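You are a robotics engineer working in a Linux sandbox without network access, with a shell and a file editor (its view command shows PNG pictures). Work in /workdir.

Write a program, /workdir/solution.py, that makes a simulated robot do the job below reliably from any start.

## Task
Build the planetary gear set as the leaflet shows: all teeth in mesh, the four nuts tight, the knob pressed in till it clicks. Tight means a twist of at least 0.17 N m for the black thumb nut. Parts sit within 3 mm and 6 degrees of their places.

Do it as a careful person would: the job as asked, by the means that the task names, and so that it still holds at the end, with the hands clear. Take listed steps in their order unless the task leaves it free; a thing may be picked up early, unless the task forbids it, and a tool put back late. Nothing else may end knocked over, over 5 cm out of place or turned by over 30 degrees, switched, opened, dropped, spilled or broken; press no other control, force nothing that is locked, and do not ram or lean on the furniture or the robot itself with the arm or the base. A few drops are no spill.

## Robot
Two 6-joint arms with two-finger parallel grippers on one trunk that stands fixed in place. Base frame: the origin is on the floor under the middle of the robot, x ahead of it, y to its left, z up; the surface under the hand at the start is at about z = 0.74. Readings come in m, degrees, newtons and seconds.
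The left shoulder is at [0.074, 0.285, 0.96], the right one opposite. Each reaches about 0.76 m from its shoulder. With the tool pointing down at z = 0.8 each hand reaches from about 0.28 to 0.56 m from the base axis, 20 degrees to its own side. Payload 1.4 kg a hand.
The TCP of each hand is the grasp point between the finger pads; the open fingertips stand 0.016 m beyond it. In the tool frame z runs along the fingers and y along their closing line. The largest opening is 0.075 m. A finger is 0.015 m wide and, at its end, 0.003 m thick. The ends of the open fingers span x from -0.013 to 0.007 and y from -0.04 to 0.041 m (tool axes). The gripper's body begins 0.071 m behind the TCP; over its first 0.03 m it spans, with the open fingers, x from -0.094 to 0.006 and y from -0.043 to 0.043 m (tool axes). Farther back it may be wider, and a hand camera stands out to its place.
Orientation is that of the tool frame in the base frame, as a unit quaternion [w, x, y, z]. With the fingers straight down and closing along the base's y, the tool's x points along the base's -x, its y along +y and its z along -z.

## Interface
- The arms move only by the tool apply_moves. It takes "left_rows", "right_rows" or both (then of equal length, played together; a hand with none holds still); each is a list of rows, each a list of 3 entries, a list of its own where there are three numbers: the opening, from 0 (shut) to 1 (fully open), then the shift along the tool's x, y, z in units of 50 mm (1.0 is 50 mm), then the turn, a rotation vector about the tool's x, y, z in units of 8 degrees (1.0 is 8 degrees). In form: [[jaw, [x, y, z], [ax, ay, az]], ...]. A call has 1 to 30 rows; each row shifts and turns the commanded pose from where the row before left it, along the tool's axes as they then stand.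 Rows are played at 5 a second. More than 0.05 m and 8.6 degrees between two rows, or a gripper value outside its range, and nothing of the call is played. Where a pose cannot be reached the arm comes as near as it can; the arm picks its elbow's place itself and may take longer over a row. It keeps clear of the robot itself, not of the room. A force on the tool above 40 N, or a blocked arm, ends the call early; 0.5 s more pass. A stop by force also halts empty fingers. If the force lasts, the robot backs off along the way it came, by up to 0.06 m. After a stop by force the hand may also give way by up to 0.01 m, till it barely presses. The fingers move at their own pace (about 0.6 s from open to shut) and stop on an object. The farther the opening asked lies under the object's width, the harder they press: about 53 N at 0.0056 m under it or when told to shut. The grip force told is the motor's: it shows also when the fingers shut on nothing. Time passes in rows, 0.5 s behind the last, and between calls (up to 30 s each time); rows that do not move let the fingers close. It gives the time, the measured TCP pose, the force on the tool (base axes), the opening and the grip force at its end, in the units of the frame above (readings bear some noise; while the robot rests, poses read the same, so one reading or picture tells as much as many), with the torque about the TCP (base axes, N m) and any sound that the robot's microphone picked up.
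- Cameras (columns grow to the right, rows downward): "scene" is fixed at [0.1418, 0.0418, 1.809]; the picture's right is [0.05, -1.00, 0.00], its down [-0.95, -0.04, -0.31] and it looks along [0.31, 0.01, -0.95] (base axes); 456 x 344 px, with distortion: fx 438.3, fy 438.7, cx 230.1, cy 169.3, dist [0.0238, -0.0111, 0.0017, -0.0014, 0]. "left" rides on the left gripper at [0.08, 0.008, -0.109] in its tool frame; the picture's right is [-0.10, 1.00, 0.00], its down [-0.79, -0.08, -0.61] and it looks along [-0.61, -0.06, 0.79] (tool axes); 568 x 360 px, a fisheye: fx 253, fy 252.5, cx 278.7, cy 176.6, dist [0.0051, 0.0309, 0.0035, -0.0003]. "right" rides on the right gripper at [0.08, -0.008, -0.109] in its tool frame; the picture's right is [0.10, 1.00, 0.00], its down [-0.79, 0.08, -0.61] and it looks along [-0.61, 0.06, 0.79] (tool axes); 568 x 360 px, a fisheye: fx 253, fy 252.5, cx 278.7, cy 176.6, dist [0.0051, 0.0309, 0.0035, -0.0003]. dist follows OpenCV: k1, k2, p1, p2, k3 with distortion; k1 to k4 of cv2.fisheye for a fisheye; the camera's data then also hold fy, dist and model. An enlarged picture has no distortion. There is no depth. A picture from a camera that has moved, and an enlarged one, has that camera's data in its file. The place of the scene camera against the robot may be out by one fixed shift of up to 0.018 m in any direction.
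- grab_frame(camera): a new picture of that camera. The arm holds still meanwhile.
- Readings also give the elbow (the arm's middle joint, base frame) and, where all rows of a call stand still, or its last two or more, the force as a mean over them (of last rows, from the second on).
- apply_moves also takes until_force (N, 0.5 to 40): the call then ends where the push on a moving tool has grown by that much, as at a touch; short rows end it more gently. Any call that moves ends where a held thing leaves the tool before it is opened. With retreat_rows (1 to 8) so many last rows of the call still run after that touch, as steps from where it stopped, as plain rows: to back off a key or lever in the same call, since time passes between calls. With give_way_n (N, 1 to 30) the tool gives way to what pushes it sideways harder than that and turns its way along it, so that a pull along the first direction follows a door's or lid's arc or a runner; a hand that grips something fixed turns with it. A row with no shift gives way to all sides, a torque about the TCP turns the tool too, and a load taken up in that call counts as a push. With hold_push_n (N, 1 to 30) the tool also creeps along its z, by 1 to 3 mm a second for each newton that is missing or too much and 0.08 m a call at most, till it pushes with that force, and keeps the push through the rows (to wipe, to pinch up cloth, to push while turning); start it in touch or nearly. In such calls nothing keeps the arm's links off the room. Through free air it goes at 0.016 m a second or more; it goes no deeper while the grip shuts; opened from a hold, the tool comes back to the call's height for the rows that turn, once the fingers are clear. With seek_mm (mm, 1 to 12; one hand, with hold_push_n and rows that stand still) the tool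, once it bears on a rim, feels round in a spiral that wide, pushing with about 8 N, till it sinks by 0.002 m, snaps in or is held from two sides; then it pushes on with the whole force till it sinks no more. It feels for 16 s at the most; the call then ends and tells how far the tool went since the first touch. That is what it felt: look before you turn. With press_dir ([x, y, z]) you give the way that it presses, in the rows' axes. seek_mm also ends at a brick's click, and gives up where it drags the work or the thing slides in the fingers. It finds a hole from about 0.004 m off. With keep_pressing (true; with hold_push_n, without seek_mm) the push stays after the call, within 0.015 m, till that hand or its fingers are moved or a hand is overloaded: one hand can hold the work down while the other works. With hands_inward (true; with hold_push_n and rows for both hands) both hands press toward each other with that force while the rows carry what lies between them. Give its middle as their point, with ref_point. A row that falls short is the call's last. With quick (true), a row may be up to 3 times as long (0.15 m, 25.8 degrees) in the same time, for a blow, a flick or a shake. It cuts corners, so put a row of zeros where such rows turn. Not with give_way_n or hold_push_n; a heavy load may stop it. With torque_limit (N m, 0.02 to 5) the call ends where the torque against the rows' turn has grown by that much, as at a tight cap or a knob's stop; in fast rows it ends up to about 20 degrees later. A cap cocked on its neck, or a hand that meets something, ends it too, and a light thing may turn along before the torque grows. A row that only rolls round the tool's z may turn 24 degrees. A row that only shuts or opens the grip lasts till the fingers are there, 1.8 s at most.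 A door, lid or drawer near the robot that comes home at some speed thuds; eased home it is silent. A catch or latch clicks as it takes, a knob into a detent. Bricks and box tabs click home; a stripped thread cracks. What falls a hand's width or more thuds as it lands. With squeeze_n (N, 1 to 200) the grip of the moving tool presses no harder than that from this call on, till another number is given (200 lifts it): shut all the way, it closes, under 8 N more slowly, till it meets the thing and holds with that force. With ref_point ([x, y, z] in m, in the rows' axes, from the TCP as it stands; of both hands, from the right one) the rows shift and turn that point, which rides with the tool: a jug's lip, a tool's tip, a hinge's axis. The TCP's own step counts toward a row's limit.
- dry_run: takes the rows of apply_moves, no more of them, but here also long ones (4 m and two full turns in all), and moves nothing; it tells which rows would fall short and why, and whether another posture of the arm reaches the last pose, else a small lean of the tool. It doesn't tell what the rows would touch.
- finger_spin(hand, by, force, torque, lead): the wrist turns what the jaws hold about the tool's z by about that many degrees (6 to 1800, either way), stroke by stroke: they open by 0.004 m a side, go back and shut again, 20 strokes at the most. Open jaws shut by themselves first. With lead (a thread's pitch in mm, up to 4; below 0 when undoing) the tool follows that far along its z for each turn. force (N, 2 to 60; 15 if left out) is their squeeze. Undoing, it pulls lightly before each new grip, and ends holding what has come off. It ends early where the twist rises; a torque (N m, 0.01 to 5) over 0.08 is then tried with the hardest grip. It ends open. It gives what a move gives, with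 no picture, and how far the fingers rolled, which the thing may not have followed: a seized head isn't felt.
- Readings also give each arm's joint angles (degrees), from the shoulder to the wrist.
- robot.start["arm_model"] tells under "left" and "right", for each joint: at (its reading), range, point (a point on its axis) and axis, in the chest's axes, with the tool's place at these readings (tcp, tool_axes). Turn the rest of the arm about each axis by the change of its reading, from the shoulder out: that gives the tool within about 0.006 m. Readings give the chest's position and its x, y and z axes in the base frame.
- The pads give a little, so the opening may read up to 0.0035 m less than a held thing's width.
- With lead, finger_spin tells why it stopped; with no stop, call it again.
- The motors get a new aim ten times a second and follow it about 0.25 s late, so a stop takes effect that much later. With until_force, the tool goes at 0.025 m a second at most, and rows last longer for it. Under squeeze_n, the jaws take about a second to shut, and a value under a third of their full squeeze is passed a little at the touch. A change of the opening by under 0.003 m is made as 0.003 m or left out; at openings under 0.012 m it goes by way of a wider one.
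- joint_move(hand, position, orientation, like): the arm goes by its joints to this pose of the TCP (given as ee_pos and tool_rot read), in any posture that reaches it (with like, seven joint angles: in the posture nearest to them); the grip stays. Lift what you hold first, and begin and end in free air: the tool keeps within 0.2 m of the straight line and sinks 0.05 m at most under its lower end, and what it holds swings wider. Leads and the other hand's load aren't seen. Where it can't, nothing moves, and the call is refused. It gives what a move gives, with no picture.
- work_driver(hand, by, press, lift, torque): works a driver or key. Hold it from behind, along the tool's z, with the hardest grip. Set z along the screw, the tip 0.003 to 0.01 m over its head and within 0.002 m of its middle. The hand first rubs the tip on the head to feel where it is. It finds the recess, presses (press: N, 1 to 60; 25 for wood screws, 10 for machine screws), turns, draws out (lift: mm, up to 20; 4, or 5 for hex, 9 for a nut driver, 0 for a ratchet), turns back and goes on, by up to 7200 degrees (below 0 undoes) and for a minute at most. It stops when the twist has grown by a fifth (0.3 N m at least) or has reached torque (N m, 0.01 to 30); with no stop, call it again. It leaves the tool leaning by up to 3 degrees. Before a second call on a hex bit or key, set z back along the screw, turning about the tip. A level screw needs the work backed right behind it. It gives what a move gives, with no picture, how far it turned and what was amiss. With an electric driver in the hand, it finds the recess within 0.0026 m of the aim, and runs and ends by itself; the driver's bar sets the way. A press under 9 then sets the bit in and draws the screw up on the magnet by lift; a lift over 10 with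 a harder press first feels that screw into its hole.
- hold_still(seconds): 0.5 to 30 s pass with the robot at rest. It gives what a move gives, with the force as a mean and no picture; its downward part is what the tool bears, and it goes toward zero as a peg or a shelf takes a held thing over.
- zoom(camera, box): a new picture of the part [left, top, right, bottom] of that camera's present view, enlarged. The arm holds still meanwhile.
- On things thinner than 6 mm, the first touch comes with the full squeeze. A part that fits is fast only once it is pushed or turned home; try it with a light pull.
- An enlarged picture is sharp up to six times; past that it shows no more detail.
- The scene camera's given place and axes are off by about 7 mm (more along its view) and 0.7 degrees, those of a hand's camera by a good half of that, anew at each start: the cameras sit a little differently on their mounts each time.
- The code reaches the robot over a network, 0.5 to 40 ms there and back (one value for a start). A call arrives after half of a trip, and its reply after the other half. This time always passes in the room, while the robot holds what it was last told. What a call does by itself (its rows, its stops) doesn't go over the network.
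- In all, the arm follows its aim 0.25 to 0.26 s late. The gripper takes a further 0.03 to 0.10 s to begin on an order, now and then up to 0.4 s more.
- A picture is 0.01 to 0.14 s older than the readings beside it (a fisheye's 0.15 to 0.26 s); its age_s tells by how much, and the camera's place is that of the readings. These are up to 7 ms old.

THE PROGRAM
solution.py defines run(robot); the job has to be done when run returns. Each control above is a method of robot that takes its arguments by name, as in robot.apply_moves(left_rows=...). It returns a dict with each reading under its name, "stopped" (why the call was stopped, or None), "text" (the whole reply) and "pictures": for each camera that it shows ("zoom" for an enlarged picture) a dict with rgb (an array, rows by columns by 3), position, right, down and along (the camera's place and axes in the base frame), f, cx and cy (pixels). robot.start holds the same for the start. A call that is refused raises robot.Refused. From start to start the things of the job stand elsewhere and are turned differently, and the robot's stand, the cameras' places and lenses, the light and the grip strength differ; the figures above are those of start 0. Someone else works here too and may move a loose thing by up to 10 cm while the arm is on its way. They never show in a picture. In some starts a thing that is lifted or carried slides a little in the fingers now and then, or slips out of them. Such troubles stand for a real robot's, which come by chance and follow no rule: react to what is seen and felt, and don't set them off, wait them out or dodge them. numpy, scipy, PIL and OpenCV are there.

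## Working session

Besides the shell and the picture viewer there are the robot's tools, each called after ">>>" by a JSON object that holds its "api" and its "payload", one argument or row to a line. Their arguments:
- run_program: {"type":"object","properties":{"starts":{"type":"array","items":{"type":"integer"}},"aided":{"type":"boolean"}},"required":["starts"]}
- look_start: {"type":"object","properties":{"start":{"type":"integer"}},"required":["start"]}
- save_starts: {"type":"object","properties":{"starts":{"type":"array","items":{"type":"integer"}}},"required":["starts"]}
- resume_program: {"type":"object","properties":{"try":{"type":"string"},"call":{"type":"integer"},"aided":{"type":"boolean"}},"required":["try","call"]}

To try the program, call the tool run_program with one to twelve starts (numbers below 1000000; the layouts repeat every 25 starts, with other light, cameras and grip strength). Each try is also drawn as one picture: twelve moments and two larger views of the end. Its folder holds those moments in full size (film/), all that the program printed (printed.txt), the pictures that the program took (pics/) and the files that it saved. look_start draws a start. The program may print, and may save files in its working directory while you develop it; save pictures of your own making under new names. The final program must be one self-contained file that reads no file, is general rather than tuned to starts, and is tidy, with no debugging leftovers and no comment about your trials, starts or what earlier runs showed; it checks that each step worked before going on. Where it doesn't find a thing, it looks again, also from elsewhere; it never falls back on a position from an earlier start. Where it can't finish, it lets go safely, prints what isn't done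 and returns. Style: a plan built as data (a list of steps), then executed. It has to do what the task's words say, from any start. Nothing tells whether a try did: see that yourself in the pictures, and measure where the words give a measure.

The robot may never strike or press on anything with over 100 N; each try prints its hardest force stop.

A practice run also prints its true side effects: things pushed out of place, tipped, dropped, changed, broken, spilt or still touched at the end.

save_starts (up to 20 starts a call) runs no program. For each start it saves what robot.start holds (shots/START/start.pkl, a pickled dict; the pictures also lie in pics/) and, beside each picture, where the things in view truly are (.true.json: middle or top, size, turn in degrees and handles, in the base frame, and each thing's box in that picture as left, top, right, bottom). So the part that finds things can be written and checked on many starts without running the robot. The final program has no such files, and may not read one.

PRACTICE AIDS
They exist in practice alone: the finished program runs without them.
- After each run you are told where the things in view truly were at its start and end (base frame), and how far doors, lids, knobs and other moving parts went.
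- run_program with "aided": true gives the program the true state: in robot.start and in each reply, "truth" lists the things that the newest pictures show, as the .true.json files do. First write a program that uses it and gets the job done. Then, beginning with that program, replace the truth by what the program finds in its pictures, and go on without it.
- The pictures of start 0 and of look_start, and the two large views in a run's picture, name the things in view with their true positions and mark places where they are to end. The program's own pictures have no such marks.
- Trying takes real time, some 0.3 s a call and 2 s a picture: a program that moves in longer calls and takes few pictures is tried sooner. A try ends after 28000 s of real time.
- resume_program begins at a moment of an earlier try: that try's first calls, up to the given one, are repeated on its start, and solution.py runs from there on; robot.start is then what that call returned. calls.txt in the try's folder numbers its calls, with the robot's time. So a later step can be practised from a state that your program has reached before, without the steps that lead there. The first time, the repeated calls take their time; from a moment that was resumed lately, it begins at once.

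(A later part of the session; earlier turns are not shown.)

```bash
cd /workdir && wc -l src/* && cat src/70_builder*
```

```text
   121 src/10_geometry.py
   233 src/20_shapes.py
   444 src/30_vision.py
   273 src/40_arm.py
   163 src/50_bench.py
    60 src/60_moves.py
   122 src/65_grasps.py
   770 src/70_builder.py
     5 src/90_run.py
  2191 total
# ---------------------------------------------------------------- the plan

@dataclass(frozen=True, eq=False)
class Step:
    """One part of the leaflet, with its spot on the base. The heights, in mm, are those of its underside: where it
    meets something on the way down, where it rests when put in, and where it is home once it is finished."""
    shape: Shape
    spot: np.ndarray
    gates: tuple
    rest: float
    home: float
    finish: str = ""


CENTRE = np.zeros(3)
PLAN = [Step(RING, CENTRE, (PLATE + 3,), PLATE, PLATE),
        *(Step(BUSHING, stud, (STUD_TOP,), PLATE, PLATE) for stud in STUDS),
        *(Step(PLANET, stud, (STUD_TOP, PLATE + 26, PLATE + 16), PLATE, PLATE) for stud in STUDS),
        Step(SUN, CENTRE, (PLATE + 12,), PLATE, PLATE),
        Step(BRIDGE, CENTRE, (STUD_TOP,), PLATE + 26, PLATE + 26),
        *(Step(NUT, stud, (STUD_TOP,), STUD_TOP - 1.55, PLATE + 36, "tighten") for stud in STUDS),
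        Step(KNOB, CENTRE, (PLATE + 36, PLATE + 26), PLATE + 17, PLATE + 14, "press")]


# ---------------------------------------------------------------- the work

AXES = np.r_[np.eye(3), -np.eye(3)]
SPARE_SPOTS = [(0.3, 0.18), (0.33, 0.23), (0.26, 0.2), (0.33, 0.3), (0.32, 0.38)]
NUDGES = np.vstack([np.zeros((2, 2)), circle(1.9, 6)[[0, 3, 1, 4, 2, 5]]]) * MM
WIGGLES = {PLANET: (-4, 4, -9, 9, -15, 15), SUN: (-4, 4, -9, 9, -15, 15), BRIDGE: (-2, 2, -3, 3), KNOB: (-5, 5, -5, 5)}
STANDING = {PLANET: (0, 25, 50), SUN: (0, 25, 50), NUT: (0, 20), KNOB: ()}
LYING = {KNOB: (73, 95), RING: (), BRIDGE: ()}
MOST_LEAN = {NUT: 7.5, BUSHING: 22.5, KNOB: 90}
PITCH, CATCH_TURN, TIGHT, MOST_PUSH, TRIES = 1.25, 45, 0.33, 32, 10
WORK_X = 0.3
SURVEY = {"left": [(0.39, 0.2, 0), (0.47, 0.22, 18), (0.47, 0.44, 18), (0.39, 0.48, 0)],
          "right": [(0.39, -0.08, 0), (0.47, -0.12, 18), (0.47, -0.32, 18), (0.39, -0.33, 0)]}
NEAR_SURVEY = {"left": [(0.27, 0.42, -15), (0.27, 0.24, -15), (0.27, 0.1, -15), (0.42, 0.1, 10)],
               "right": [(0.27, -0.42, -15), (0.27, -0.24, -15), (0.27, -0.1, -15), (0.45, -0.45, 10)]}


class Trouble(Exception):
    """A step did not work out; it is worth another try."""


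class Builder:
    def __init__(self, robot):
        self.robot, self.bench = robot, Bench()
        self.arms = [Arm(robot, side) for side in SHOULDERS]
        self.sightings, self.stand, self.work_y = [], 0, 0.0
        self.taken, self.in_doubt, self.setbacks = None, False, 0

    # ---- moving

    def park(self, arm):
        rest = aimed([0.27, 0.4 * arm.sign, 0.96])
        if norm(arm.tool[:3, 3] - rest[:3, 3]) > 0.04:
            travel(arm, rest, self.bench.relief(), 0)

    def go(self, arm, target, without=None):
        """Travels to a pose, with the other hand out of the way."""
        if target is None:
            raise Trouble("no pose within reach")
        for other in self.arms:
            if other is not arm:
                self.park(other)
        if not travel(arm, target, self.bench.relief(without)):
            self.check_grip(arm)
            raise Trouble("the arm was stopped on its way")

    def nearer_arm(self, point):
        return min(self.arms, key=lambda arm: norm(point - SHOULDERS[arm.side]))

    def overlook(self, arm, x, y, lean):
        """A wide picture from high above the table."""
        arm.opening = FULL_OPENING
        self.go(arm, aimed([x, y, 0.93], heading(np.array([x, y, 0]) - SHOULDERS[arm.side]) / 2, lean * DEG))
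        return arm.glance()

    # ---- the base, and calibration by it

    def check_camera(self, arm):
        for shift in (0.0, 0.05, -0.05):
            view = self.overlook(arm, 0.3 + shift, arm.sign * (0.24 + shift), -5)
            arm.gains = arm.gains * white_balance(view)
            if arm.find_fingers(arm.zoom(carry(arm.tool, [[0, 0.05, 0.016], [0, -0.05, 0.016], [0, 0, -0.03]]), 1.15)):
                return
        raise Trouble("the fingers were not made out")

    def rim_in(self, arm, view):
        votes, middle = Plan(view, TABLE + 0.013, arm.fingers()).rim()
        if votes > 0.21:
            self.bench.base = pose(np.eye(3) if self.bench.base is None else self.bench.base[:3, :3], [*middle[:2], TABLE])
        return votes > 0.21

    def find_base(self):
        spots = [(0.43, 0.14, 10), (0.43, -0.05, 10), (0.34, 0.1, 0), (0.34, -0.1, 0), (0.47, 0.28, 18), (0.47, -0.2, 18)]
        for spot in spots:
            arm = self.nearer_arm(np.array(spot))
            if self.rim_in(arm, self.overlook(arm, *spot)):
                return
        raise Trouble("the base was not found")

    def base_view(self, arm):
        return arm.zoom(carry(self.bench.base, np.c_[circle(0.1, 8), np.full(8, 0.02)]), 1.0)

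    def sight_base(self, arm, level=True, extra=()):
        """Measures the base from where the hand is; extra lists more parts on it. Returns the picture, or None if that failed."""
        bench, view = self.bench, self.base_view(arm)
        if view is None:
            return None
        guess = pose(rz(spin(bench.base)), [*bench.base[:2, 3], TABLE]) if level else bench.base
        model = BASE.carrying([(step.shape, frame) for step, frame in bench.built.items() if step.shape in (BUSHING, BRIDGE)])
        others = [(step.shape, guess @ frame) for step, frame in bench.built.items() if step.shape not in (BUSHING, BRIDGE)]
        others += [(shape, guess @ frame) for shape, frame in extra] + arm.in_view()
        options = dict(shift=np.array([20, 20, 1 if level else 20]) * MM, turn=np.array([0.25, 0.25, 5] if level else [4, 4, 4]) * DEG)
        fit = fit_shape([view], model, guess, others, (3, 2, 1.3, 0.8), **options)
        if fit.score < 0.53 or not level:
            starts = [shifted(guess, offset) for offset in [np.zeros(3), *np.c_[circle(0.014, 4), np.zeros(4)]]]
            rough = max((fit_shape([view], model, start, others, (14, 9, 5, 3), **options) for start in starts), key=Fit.merit)
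            rough = fit_spins([view], model, rough.frame, others, reaches=(2.4, 1.5), **options)
            fit = max(fit, fit_shape([view], model, rough.frame, others, (1.5, 1, 0.8), **options), key=Fit.merit)
        keep("base", view, [(BASE, fit.frame)] + [(a, fit.frame @ b) for a, b in model.riders] + others, fit.score)  #dev
        note("  base", fit.score, gap6(difference(fit.frame, guess)))  #dev
        if fit.score < (0.33 if level and norm(difference(fit.frame, guess)[:3]) < 4 * MM else 0.39):
            return None
        bench.base = fit.frame @ pose(rz(-np.round(wrap(spin(fit.frame) - spin(guess)) / BASE.period) * BASE.period))
        return view

    def need_base(self, arm):
        if not self.sight_base(arm):
            raise Trouble("the base is not where it was")

    def calibrate_arm(self, arm, looks, distance):
        """Sights the base from several sides and solves for the arm's and the camera's errors."""
        arm.opening, count = FULL_OPENING, 0
        for aside, lean in looks:
            target = viewpoint(arm, self.bench.base[:3, 3] + UP * 0.015, (0.025, 0, distance), self.bench, aside * DEG * arm.sign, lean * DEG)
            if target is None:
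                continue
            self.go(arm, target)
            if view := self.sight_base(arm, False) or self.rim_in(arm, arm.glance()) and self.sight_base(arm, False):
                seen = inverse(view.frame) @ self.bench.base
< truncated lines 197-552 >
...te("  sink", level, "turn", turn, "at", self.height(arm), gap6(difference(arm.tool @ arm.held.frame, seat))[[0, 1, 3, 4, 5]], arm.force)  #dev
            if not turn:
                aim = shifted(seat, np.clip((aim - seat - 0.5 * (arm.tool @ arm.held.frame - seat))[:3, 3], -2 * MM, 2 * MM) * [1, 1, 0])
            if self.height(arm) > before - (2 if stuck else 15):
                ways, stuck = ways[stuck:], True
        return self.height(arm) <= level

    def catch_thread(self, arm, step, seat):
        """Turns a nut on the tip of its stud. True if it then withstands a light pull."""
        arm.play(arm.line(self.hand_for(arm, seat, step.rest), 0.001)
                 + arm.line(self.hand_for(arm, seat, step.rest - 0.5), 0.0002, (0, 0, -1.5))
                 + arm.line(self.hand_for(arm, seat, step.rest - 0.5, -CATCH_TURN), 0.025, (0, 0, -1.5)), 1)
        low = self.height(arm)
        note("  turned on", low, gap6(difference(arm.tool @ arm.held.frame, seat)), arm.force, arm.twist)  #dev
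        arm.glide(self.hand_for(arm, seat, low + 2, -CATCH_TURN), pace=0.001, push=(0, 0, 3), rest=1)
        self.check_grip(arm)
        note("  pulled", self.height(arm), arm.force)  #dev
        return self.height(arm) < low + 2.5

    def lower(self, arm, step, seat):
        """Takes the held part through its gates, pecking around where it stops on one. True once it is through."""
        wiggles = WIGGLES.get(step.shape, ())
        for gate in step.gates:
            for count, nudge in enumerate(NUDGES):
                aim = shifted(seat, [*nudge, 0])
                if count:
                    arm.glide(self.hand_for(arm, aim, gate + 4), pace=0.02)
                    arm.settle(self.hand_for(arm, aim, gate + 3), arm.held.frame[:3, 3], 1 * MM, 2)
                if self.catch_thread(arm, step, aim) if step.shape is NUT else self.sink(arm, aim, max(gate - 4.5, step.rest + 1.5), wiggles):
                    break
            else:
                return False
            seat = aim
        for force in (3, 8, 14) if step.shape is not NUT else ():
            if self.sink(arm, seat, step.rest + 4, wiggles, force):
                self.sink(arm, seat, step.rest + 1.5, wiggles[:2])
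                break
            arm.glide(self.hand_for(arm, seat, self.height(arm) + 3), pace=0.002)
        return True

    def inspect(self, arm, step, frame):
        """Looks for a part over its spot, and notes how the gears stand. Returns its frame on the base, if it is seen."""
        bench = self.bench
        if not (wide := self.sight_base(arm, extra=[(step.shape, frame)])):
            return None
        guess, others = bench.base @ frame, bench.assembly(step) + [arm.fingers()]
        view, play = arm.zoom(carry(guess, step.shape.points), 1.6), 1.5 if step.shape is RING else 0.4
        starts = [shifted(guess, UP * (level * MM - frame[2, 3])) for level in np.arange(step.home, step.gates[0] + 3, 4)]
        options = dict(shift=np.array([play, play, 10]) * MM, turn=np.array([2, 2, 20]) * DEG)
        fit = max((fit_shape([view], step.shape, start, others, (3, 2, 1), **options) for start in starts), key=Fit.merit)
        if step.shape not in (BUSHING, BRIDGE):
            fit = fit_spins([view], step.shape, fit.frame, others, reaches=(2, 1, 0.6), **options)
        keep("placed", view, [(step.shape, fit.frame)], fit.score)  #dev
        note(" placed", fit.score, gap6(difference(inverse(bench.base) @ fit.frame, frame)))  #dev
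        for other in [other for other in bench.built if other.shape in (RING, PLANET) and step.shape is PLANET]:
            around = bench.assembly(other) + [(step.shape, fit.frame), arm.fingers()]
            gear = fit_spins([wide], other.shape, bench.base @ bench.built[other], around, reaches=(2, 1, 0.7), shift=0.7 * MM, turn=np.array([0.3, 0.3, 20]) * DEG)
            note("  gear", gear.score, gap6(difference(inverse(bench.base) @ gear.frame, bench.built[other])))  #dev
            if gear.score > 0.4:
                self.note_built(other, inverse(bench.base) @ gear.frame, other.home)
        return inverse(bench.base) @ fit.frame if fit.score > 0.33 else None

    def note_built(self, step, found, level):
        self.bench.built[step] = pose(rz(spin(found)), [*(found[:2, 3] if step.shape is RING else step.spot[:2]), level * MM])

    def review(self, step, frame, arm=None):
        """Inspects a part's spot from where that hand is, then from other sides, until the part is seen."""
        found = self.inspect(arm, step, frame) if arm else None
        for aside, lean in ((0, 0), (45, 10), (-45, 10)):
            if found is None:
                point = carry(self.bench.base @ frame, step.shape.middle)
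                arm = self.nearer_arm(point)
                arm.opening = FULL_OPENING
                self.go(arm, viewpoint(arm, point, (0.02, 0, 0.08), self.bench, aside * DEG, lean * DEG))
                found = self.inspect(arm, step, frame)
        return found

    def accept(self, step, found):
        """Notes a part that was seen over its spot: as built if it is down, else as one to be taken again."""
        if found is not None and found[2, 3] < (step.rest + 4) * MM:
            self.note_built(step, found, step.rest)
        elif found is not None:
            self.bench.loose.append(Thing(step.shape, self.bench.base @ found, 9, True, -1))
        return step in self.bench.built

    def fit_part(self, step):
        arm, self.in_doubt = self.fetch(step), True
        for other in self.arms:
            other.heard = ""
        for _ in range(2):
            seat, opening = self.line_up(arm, step)
            if self.lower(arm, step, seat) or self.is_threaded(step, arm.tool @ arm.held.frame):
                break
        else:
            raise Trouble(f"the {step.shape.name} does not go in")
        frame = pose(rz(spin(inverse(self.bench.base) @ arm.tool @ arm.held.frame)), step.spot + UP * step.rest * MM)
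        self.let_go(arm, opening, 0.05)
        arm.set_opening(FULL_OPENING, 3)
        if (found := self.review(step, frame, arm)) is None:
            self.bench.loose.append(Thing(step.shape, self.bench.base @ pose(position=step.spot + UP * (step.rest + 20) * MM), 9, failures=-1))
        if not self.accept(step, found):
            raise Trouble(f"the {step.shape.name} is not in its place")

    # ---- tightening and pressing

    def firm_up(self, arm):
        """Turns on by a few degrees at a time until the wrist bears the wanted twist. True if it came to that."""
        for _ in range(10):
            arm.glide(turned(arm.goal, rz(-3 * DEG), carry(arm.goal, [-1 * MM, 0, 0])), pace=0.008, rest=2)
            note("  firm", arm.twist, (arm.command - arm.motors)[5] / DEG, gap6(np.r_[0, 0, 0, arm.angles[3:]])[5], arm.heard)  #dev
            if arm.twist > TIGHT:
                return True
        return False

    def tighten(self, step):
        """Runs a nut down its stud stroke by stroke, the last part slowly, and makes it tight."""
        def hand(turn, level):
            return aimed(carry(bench.base, step.spot + UP * (level + 21) * MM), turn) @ pose(position=[1 * MM, 0, 0])

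        def swing_of(arm):
            turns = heading(hand(0, 0)[:3, 3] - SHOULDERS[arm.side]) + np.arange(110, -111, -5) * DEG
            return [turn for turn in turns if arm.strain(hand(turn, step.rest)) < np.inf and abs(arm.solve(hand(turn, step.home))[5]) < 101 * DEG]

        bench, opening = self.bench, (HOLDS[NUT].width + 11) * MM
        arm = max(self.arms, key=lambda arm: min(len(swing_of(arm)), 30) - norm(arm.tool[:3, 3] - hand(0, 0)[:3, 3]))
        turns, level, arm.opening = swing_of(arm), bench.built[step][2, 3] / MM, opening
        if len(turns) < 8:
            raise Trouble("the nut is out of reach")
        self.go(arm, hand(turns[0], level + 22))
        self.need_base(arm)
        arm.glide(hand(turns[0], level), pace=0.002, rest=1)
        arm.settle(hand(turns[0], level), UP * 0.01, 2 * MM, 2)
        while level > step.home - 1.2 * PITCH:
            arm.set_opening(0)
            if abs(arm.width / MM - HOLDS[NUT].width) > 4:
                raise Trouble("the nut was not gripped")
            stroke = [(turns[0], level)]
            while (left := stroke[-1][0] - turns[-1]) > DEG:
                turn = min(left, (23 if stroke[-1][1] > step.home + 0.5 * PITCH else 6) * DEG)
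                stroke.append((stroke[-1][0] - turn, stroke[-1][1] - PITCH * turn / (2 * np.pi)))
            free = arm.play([arm.lead(arm.solve(hand(turn, max(low, step.home)))) for turn, low in stroke[1:]], quick=True, torque_limit=0.25)
            note("  stroke", level, (turns[0] - heading(-arm.tool[:3, 0])) / DEG % 360, arm.twist, arm.force, arm.width / MM, arm.reply["stopped"], arm.heard)  #dev
            tight = not free and self.firm_up(arm)
            turn = turns[0] - (turns[0] - heading(-arm.tool[:3, 0]) + 0.5) % (2 * np.pi) + 0.5
            level -= PITCH * max(turns[0] - turn, 30 * DEG) / (2 * np.pi)
            self.note_built(step, bench.built[step], max(level, step.home))
            if tight:
                self.let_go(arm, opening, 0.05)
                return self.confirm(arm, step)
            arm.set_opening(opening)
            arm.play([arm.lead(arm.solve(hand(back, max(level, step.home)))) for back in np.linspace(turn, turns[0], 10)[1:]], quick=True)
        raise Trouble("the nut does not get tight")

    def press(self, step):
        """Presses the middle of the knob with the shut fingertips, harder and harder, until it clicks."""
        def hand(level):
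            top = carry(self.bench.base, step.spot + UP * (level * MM + KNOB.height)) + [*1.5 * NUDGES[self.setbacks % len(NUDGES)], 0]
            return aimed(top, heading(top - SHOULDERS[arm.side]), 8 * DEG) @ pose(position=[-2.5 * MM, 0, -16 * MM])

        def bear(*forces):
            return arm.play([arm.lead(arm.solve(hand(step.home)), (0, 0, -force)) for force in np.linspace(*forces, 7)[1:]], 2)

        def clicked():
            return any("snap" in other.heard or "click" in other.heard for other in self.arms)

        arm, force = self.nearer_arm(self.bench.base[:3, 3]), 0
        arm.opening = FULL_OPENING
        self.go(arm, hand(step.rest + 22))
        self.need_base(arm)
        arm.set_opening(0)
        arm.settle(hand(step.rest + 7), UP * 16 * MM, 1 * MM)
        arm.glide(hand(step.home), pace=0.0015)
        while force < MOST_PUSH and not clicked() and bear(force, force + 4):
            force += 4
            note("  press", force, gap6(difference(arm.tool, hand(step.home), UP * 16 * MM)), arm.force, arm.heard)  #dev
        if arm.in_step:
            bear(force, 0)
        self.let_go(arm, 0, 0.05)
        if not clicked():
            raise Trouble("the knob has not clicked")
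        self.confirm(arm, step)

    def confirm(self, arm, step):
        """Sees that a finished part is home."""
        arm.set_opening(FULL_OPENING, 3)
        found = self.review(step, pose(self.bench.built[step][:3, :3], step.spot + UP * step.home * MM), arm)
        if found is None or found[2, 3] > (step.home + 4) * MM:
            raise Trouble(f"the {step.shape.name} is not home")
        self.note_built(step, found, step.home)

    # ---- the whole job

    def free_hands(self):
        """Sets down what the hands hold, notes where they lost something, and lifts them clear."""
        for arm in self.arms:
            if arm.held and arm.has_lost():
                point = carry(arm.tool @ arm.held.frame, arm.held.shape.middle)
                self.bench.loose.append(Thing(arm.held.shape, pose(position=[*point[:2], self.bench.floors(point)[-1]]), 9, failures=-1))
                arm.held, self.in_doubt = None, True
            if arm.held:
                self.put_down(arm, self.spare_places(self.taken))
            elif arm.tool[2, 3] < TABLE + 0.13:
                self.let_go(arm, min(max(arm.opening, arm.width + 8 * MM), FULL_OPENING), 0.04)

    def audit(self, step):
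        """Looks anew whether a step's part is on the base. True if it is seen there, down or not."""
        if any(thing.measured and self.bench.floors(thing.middle)[0] > TABLE + 0.01 for thing in self.bench.parts(step.shape)):
            return True
        known = self.bench.built.pop(step, None)
        found = self.review(step, self.places(step)[0] if known is None else known)
        if self.accept(step, found) and known is not None:
            self.bench.built[step] = known
        return found is not None

    def recover(self, step):
        """After a mishap, finds out anew where the base is and what is on it."""
        self.free_hands()
        if not self.in_doubt:
            return
        arm = self.nearer_arm(self.bench.base[:3, 3])
        arm.opening = FULL_OPENING
        self.go(arm, viewpoint(arm, self.bench.base[:3, 3] + UP * 0.015, (0.025, 0, 0.12), self.bench))
        if not self.sight_base(arm):
            self.find_base()
            self.stand += 1
            self.calibrate_arm(self.nearer_arm(self.bench.base[:3, 3]), [(0, 10), (-35, 25), (35, 0)], 0.15)
        self.draw_near()
        if not self.audit(step) and step.shape is PLANET:
            self.audit(next(other for other in PLAN if other.shape is BUSHING and other.spot is step.spot))
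        self.in_doubt = False

    def do(self, step):
        """Carries out a step, and before it any earlier one that has come undone."""
        for due in PLAN[:PLAN.index(step) + 1]:
            if due not in self.bench.built:
                note("STEP", PLAN.index(due), due.shape.name)  #dev
                self.fit_part(due)
                if due.finish: checkpoint(self)  #dev
        if step.finish:
            self.in_doubt = True
            getattr(self, step.finish)(step)
        self.in_doubt = False

    def persist(self, action, remedy, *arguments):
        """Tries an action again and again, with the remedy in between. True once it has worked."""
        for attempt in range(TRIES):
            self.setbacks = attempt
            try:
                if attempt:
                    remedy(*arguments)
                action(*arguments)
                return True
            except (Trouble, self.robot.Refused) as trouble:
                print(f"Trying again, as {trouble}.")
                note("TROUBLE", trouble, true_state())  #dev
        return False

    def withdraw(self):
        self.free_hands()
        for arm in self.arms:
            self.park(arm)

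    def build(self, plan):
        """Works through the plan, and returns the steps that are not done."""
        left = list(plan)
        if self.bench.built or self.persist(self.prepare, self.free_hands):
            checkpoint(self)  #dev
            while left and self.persist(self.do, self.recover, left[0]):
                left.pop(0)
                checkpoint(self)  #dev
        self.persist(self.withdraw, self.free_hands)
        return left
```

```bash
cd /workdir && sed -n 138,330p src/70_builder.py
```

```text
            target = viewpoint(arm, self.bench.base[:3, 3] + UP * 0.015, (0.025, 0, distance), self.bench, aside * DEG * arm.sign, lean * DEG)
            if target is None:
                continue
            self.go(arm, target)
            if view := self.sight_base(arm, False) or self.rim_in(arm, arm.glance()) and self.sight_base(arm, False):
                seen = inverse(view.frame) @ self.bench.base
                self.sightings.append((arm, view.angles, seen, self.stand))
                misses = calibrate(self.arms, self.sightings)
                self.bench.base = arm.tool_at(view.angles) @ arm.mount @ seen
                count += 1
        if count < 2:
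            raise Trouble("the base could not be measured")
        return misses

    def pull_base(self, spots, way):
        """Draws the base by the leading one of these studs, as much of the way as the arm can follow."""
        def measure(arm, thing):
            self.need_base(arm)
            thing.frame = bench.base @ pose(position=spot)

        bench = self.bench
        spot = max(spots, key=lambda stud: way @ bench.base[:3, :3] @ stud)
        stud = Thing(STUD, bench.base @ pose(position=spot), failures=self.setbacks)
        ends = [(8 * (1 - share), shifted(bench.base, way * share + 0.032 * unit(way))) for share in (1, 0.9, 0.8, 0.65, 0.5)]
        grasp = choose_grasp(self.arms, stud, HOLDS[STUD], [Purpose("pull", 0, ends, 0.05, 45, False)], bench, BASE)
        if grasp is None:
            raise Trouble("the base is out of reach")
        arm, end = grasp.arm, best_placing(grasp.arm, grasp.grip, grasp.hold.width * MM, grasp.purpose, bench.relief(BASE))[1]
        self.take_hold(stud, grasp, measure)
        start, way, arm.held = arm.tool, (end - stud.frame)[:3, 3] * [1, 1, 0], None
        arm.glide(shifted(start, way), pace=0.012, push=4.5 * unit(way), rest=1)
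        bench.base = shifted(bench.base, (arm.tool - start)[:3, 3] * [1, 1, 0])
        self.stand += 1
        self.let_go(arm, grasp.opening, 0.05)

    def draw_near(self):
        """As long as the base has a bare stud, draws it out from between the mats and then to where both hands reach it."""
        spots = [step.spot for step in PLAN if step.shape is BUSHING and step not in self.bench.built]
        for _ in range(4):
            x, y = self.bench.base[:2, 3] - [WORK_X, self.work_y]
            if not spots or abs(x) < 0.025 and abs(y) < 0.035:
                break
            self.pull_base(spots, np.array([-x, -y if x < 0.025 else np.clip(-y, -0.015, 0.015), 0]))
            self.calibrate_arm(self.nearer_arm(self.bench.base[:3, 3] + [0, 0.05, 0]), [(0, 0), (-50, 20)], 0.12)
            note("pulled", self.bench.base[:3, 3] / MM, spin(self.bench.base) / DEG)  #dev

    def prepare(self):
        """Gets to know the cameras, the arms and the table, and brings the base within easy reach."""
        for arm in self.arms:
            self.park(arm)
        for arm in self.arms:
            self.check_camera(arm)
        self.find_base()
        self.stand += 1
        first = self.nearer_arm(self.bench.base[:3, 3])
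        for arm in sorted(self.arms, key=lambda arm: arm is not first):
            self.calibrate_arm(arm, [(0, 10), (-35, 25), (35, 0)], 0.15)
        if not self.bench.surveyed:
            self.work_y = float(self.bench.base[1, 3] - np.clip(self.bench.base[1, 3], -0.12, 0.12))
        self.survey(SURVEY)
        self.draw_near()
        self.calibrate_arm(self.arms[0], [(0, 35), (50, 10), (20, -20)], 0.12)
        misses = self.calibrate_arm(self.arms[1], [(0, 0), (-50, 20), (0, 35), (50, 10), (20, -20)], 0.12)
        note("calibrated", gap6(np.sqrt((misses ** 2).mean(0))))  #dev
        self.bench.loose, self.bench.leads = [], []
        self.survey(SURVEY)
        for knob in self.bench.parts(KNOB):
            self.examine(knob)

    # ---- finding parts

    def wanted(self):
        return [step.shape for step in PLAN if step not in self.bench.built]

    def survey(self, spots):
        views = [(self.overlook(arm, *spot), arm.fingers()) for arm in self.arms for spot in spots[arm.side]]
        if not self.bench.surveyed:
            self.bench.note_furniture(views)
        self.bench.note_parts(views, self.wanted())

    def close_look(self, arm, shape, frame, is_known):
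        """An enlarged picture of the place where a loose part should be, with the best fit there, and whether that is good."""
        middle = carry(frame, shape.middle)
        if (view := arm.zoom(middle + AXES * (shape.size / 2 + 16 * MM), 1.0)) is None:
            return None, Fit(frame), False
        fit = locate(view, shape, frame, is_known, self.bench.floors(middle), self.bench.assembly() + arm.in_view())
        fit.frame = nearest_twin(shape, levelled(shape, fit.frame), frame)
        keep(shape.name, view, [(shape, fit.frame)], fit.score)  #dev
        note("  seen", shape.name, fit.score, "tilt", tilt(fit.frame) / DEG, carry(fit.frame, shape.middle) / MM, "moved", (carry(fit.frame, shape.middle) - middle) / MM)  #dev
        return view, fit, fit.score > (0.56 if shape is NUT else 0.48)

    def measure(self, arm, thing):
        """Measures a loose part from where the hand is. True if it is there."""
        _, fit, is_good = self.close_look(arm, thing.shape, thing.frame, thing.measured)
        if fit.score > 0.4 and norm(carry(fit.frame, thing.shape.middle) - thing.middle) > 0.014:
            _, fit, is_good = self.close_look(arm, thing.shape, fit.frame, True)
        if is_good:
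            thing.frame, thing.measured = fit.frame, True
        return is_good

    def examine(self, thing):
        """Takes a close look at a loose part. If it is not there, forgets it and notes what is around instead."""
        bench, arm, views = self.bench, self.nearer_arm(thing.middle), []
        spot = (0.02, 0, 0.11) if thing.shape.size > 0.08 else (0, 0, 0.07)
        for aside in (0, 40 * DEG * arm.sign):
            arm.opening = FULL_OPENING
            if (target := viewpoint(arm, thing.middle, spot, bench, aside)) is not None:
                self.go(arm, target)
                if self.measure(arm, thing):
                    bench.loose = [other for other in bench.loose if other is thing or norm((other.middle - thing.middle)[:2]) > 9 * MM]
                    return True
                views.append((arm.glance(), arm.fingers()))
        bench.forget(thing)
        bench.note_parts(views, [thing.shape] * self.wanted().count(thing.shape))
        return False

    def find(self, shape):
        """A measured loose part of this kind. After some false leads, or with none, the table is surveyed anew."""
        bench = self.bench
        for spots in (None, SURVEY, NEAR_SURVEY):
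            if spots:
                bench.loose = [thing for thing in bench.loose if not (thing.is_doubtful and thing.shape is shape)]
                self.survey(spots)
            for doubt in (1.5, 1.5, 3, 9):
                things = sorted(bench.parts(shape), key=lambda thing: (thing.failures + doubt * thing.is_doubtful, thing.middle[0] - 0.1 * thing.votes))
                if things and self.examine(things[0]):
                    return things[0]
        self.in_doubt = True
        raise Trouble(f"no {shape.name} was found")

    # ---- taking and letting go

    def take_hold(self, thing, grasp, measure):
        """Closes the fingers on a part, after a last look from just above it."""
        arm, hold = grasp.arm, grasp.hold
        tool, on_axis, before = thing.frame @ grasp.grip, grasp.centre * UP, thing.frame
        lift = max(0.02, 10 * MM - self.bench.relief().room(carry(tool, hand_skin(hold.width * MM)), 3 * MM))
        arm.opening, leeway = grasp.opening, 1.6 if hold is BY_ITS_ENDS else 1
        self.go(arm, shifted(tool, UP * lift))
        measure(arm, thing)
        tool = shifted(tool, carry(thing.frame, on_axis) - carry(before, on_axis))
        arm.play(arm.line(shifted(tool, UP * lift * 0.7), 0.005) + arm.line(tool, 0.002), 1)
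        if arm.settle(tool, UP * 0.01, 1.5 * MM * leeway) > 3 * MM * leeway:
            self.let_go(arm, grasp.opening, lift)
            raise Trouble(f"the hand did not get to the {thing.shape.name}")
        in_hand = inverse(arm.tool) @ thing.frame
        arm.set_opening(0)
        note("  grip", gap6(difference(tool, arm.tool)), "width", arm.width / MM)  #dev
        if abs(arm.width / MM - hold.width + 0.5) > 2.5:
            self.let_go(arm, grasp.opening, lift)
            raise Trouble(f"the {thing.shape.name} was not gripped")
        axis, centre = in_hand[:3, 2], carry(in_hand, grasp.centre)
        in_hand = turned(in_hand, swing(axis, unit(axis * ([0, 1, 0] if hold is BY_ITS_ENDS else [1, 0, 1]))), centre)
        arm.held = Thing(thing.shape, shifted(in_hand, [0, -centre[1], 0]), hold=hold)

    def let_go(self, arm, opening, lift):
        arm.relax()
        arm.set_opening(opening, 2)
        arm.held = None
        arm.glide(shifted(arm.goal, UP * lift), pace=0.01)

    def still_there(self, arm, thing):
        """Measures a part once more from just above. Where the bin hides it, or after many tries, the measure from before may stand."""
        view, fit, is_good = self.close_look(arm, thing.shape, thing.frame, True)
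        change = difference(fit.frame, thing.frame, thing.shape.middle)
        turn = norm(change[3:]) if thing.shape is BRIDGE else angle_between(fit.frame[:3, 2], thing.frame[:3, 2])
        if is_good and norm(change[:3]) < 16 * MM and turn < 8 * DEG:
            thing.frame = fit.frame
        elif is_good or view and thing.failures < 4 and is_bin(view.sample(view.project(thing.skin()[None, ::20]), 1)).mean() < 0.15:
            raise Trouble(f"the {thing.shape.name} is not where it was")

    def check_grip(self, arm):
        if arm.held and arm.has_lost():
            raise Trouble(f"the {arm.held.shape.name} has left the fingers")

    def sight_held(self, arm):
        """Measures how the part sits in the fingers. True if it was made out."""
        self.check_grip(arm)
        shape, guess = arm.held.shape, arm.tool @ arm.held.frame
        view, others = arm.zoom(carry(guess, shape.points), 1.4), self.bench.assembly() + [arm.fingers()]
        guess = view.frame @ inverse(arm.mount) @ arm.held.frame
        fit, free = (fit_shape([view], shape, guess, others, (3, 2, 1, 0.6), 2 * MM, np.array([play, play, 3]) * DEG) for play in (0.3, 4))
        note("  held tight", fit.score, "free", free.score, gap6(np.kron(np.eye(2), arm.tool[:3, :3].T) @ difference(free.frame, fit.frame)))  #dev
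        if free.score > fit.score + 0.04:
            fit = free
        if fit.score < 0.55:
            starts = [turned(guess, rot(arm.tool[:3, 1] * angle * DEG), carry(arm.tool, UP * 0.01)) for angle in (-24, -12, 0, 12, 24)]
            fit = max([fit] + [fit_spins([view], shape, start, others, reaches=(7, 5, 3, 2, 1, 0.6), shift=6 * MM) for start in starts], key=Fit.merit)
        keep("held", view, [(shape, fit.frame)], fit.score)  #dev
        note("  held", fit.score, gap6(np.kron(np.eye(2), arm.tool[:3, :3].T) @ difference(fit.frame, guess, shape.middle)))  #dev
        if fit.score > 0.4:
            arm.held.frame = arm.mount @ inverse(view.frame) @ fit.frame
        return fit.score > 0.4
```

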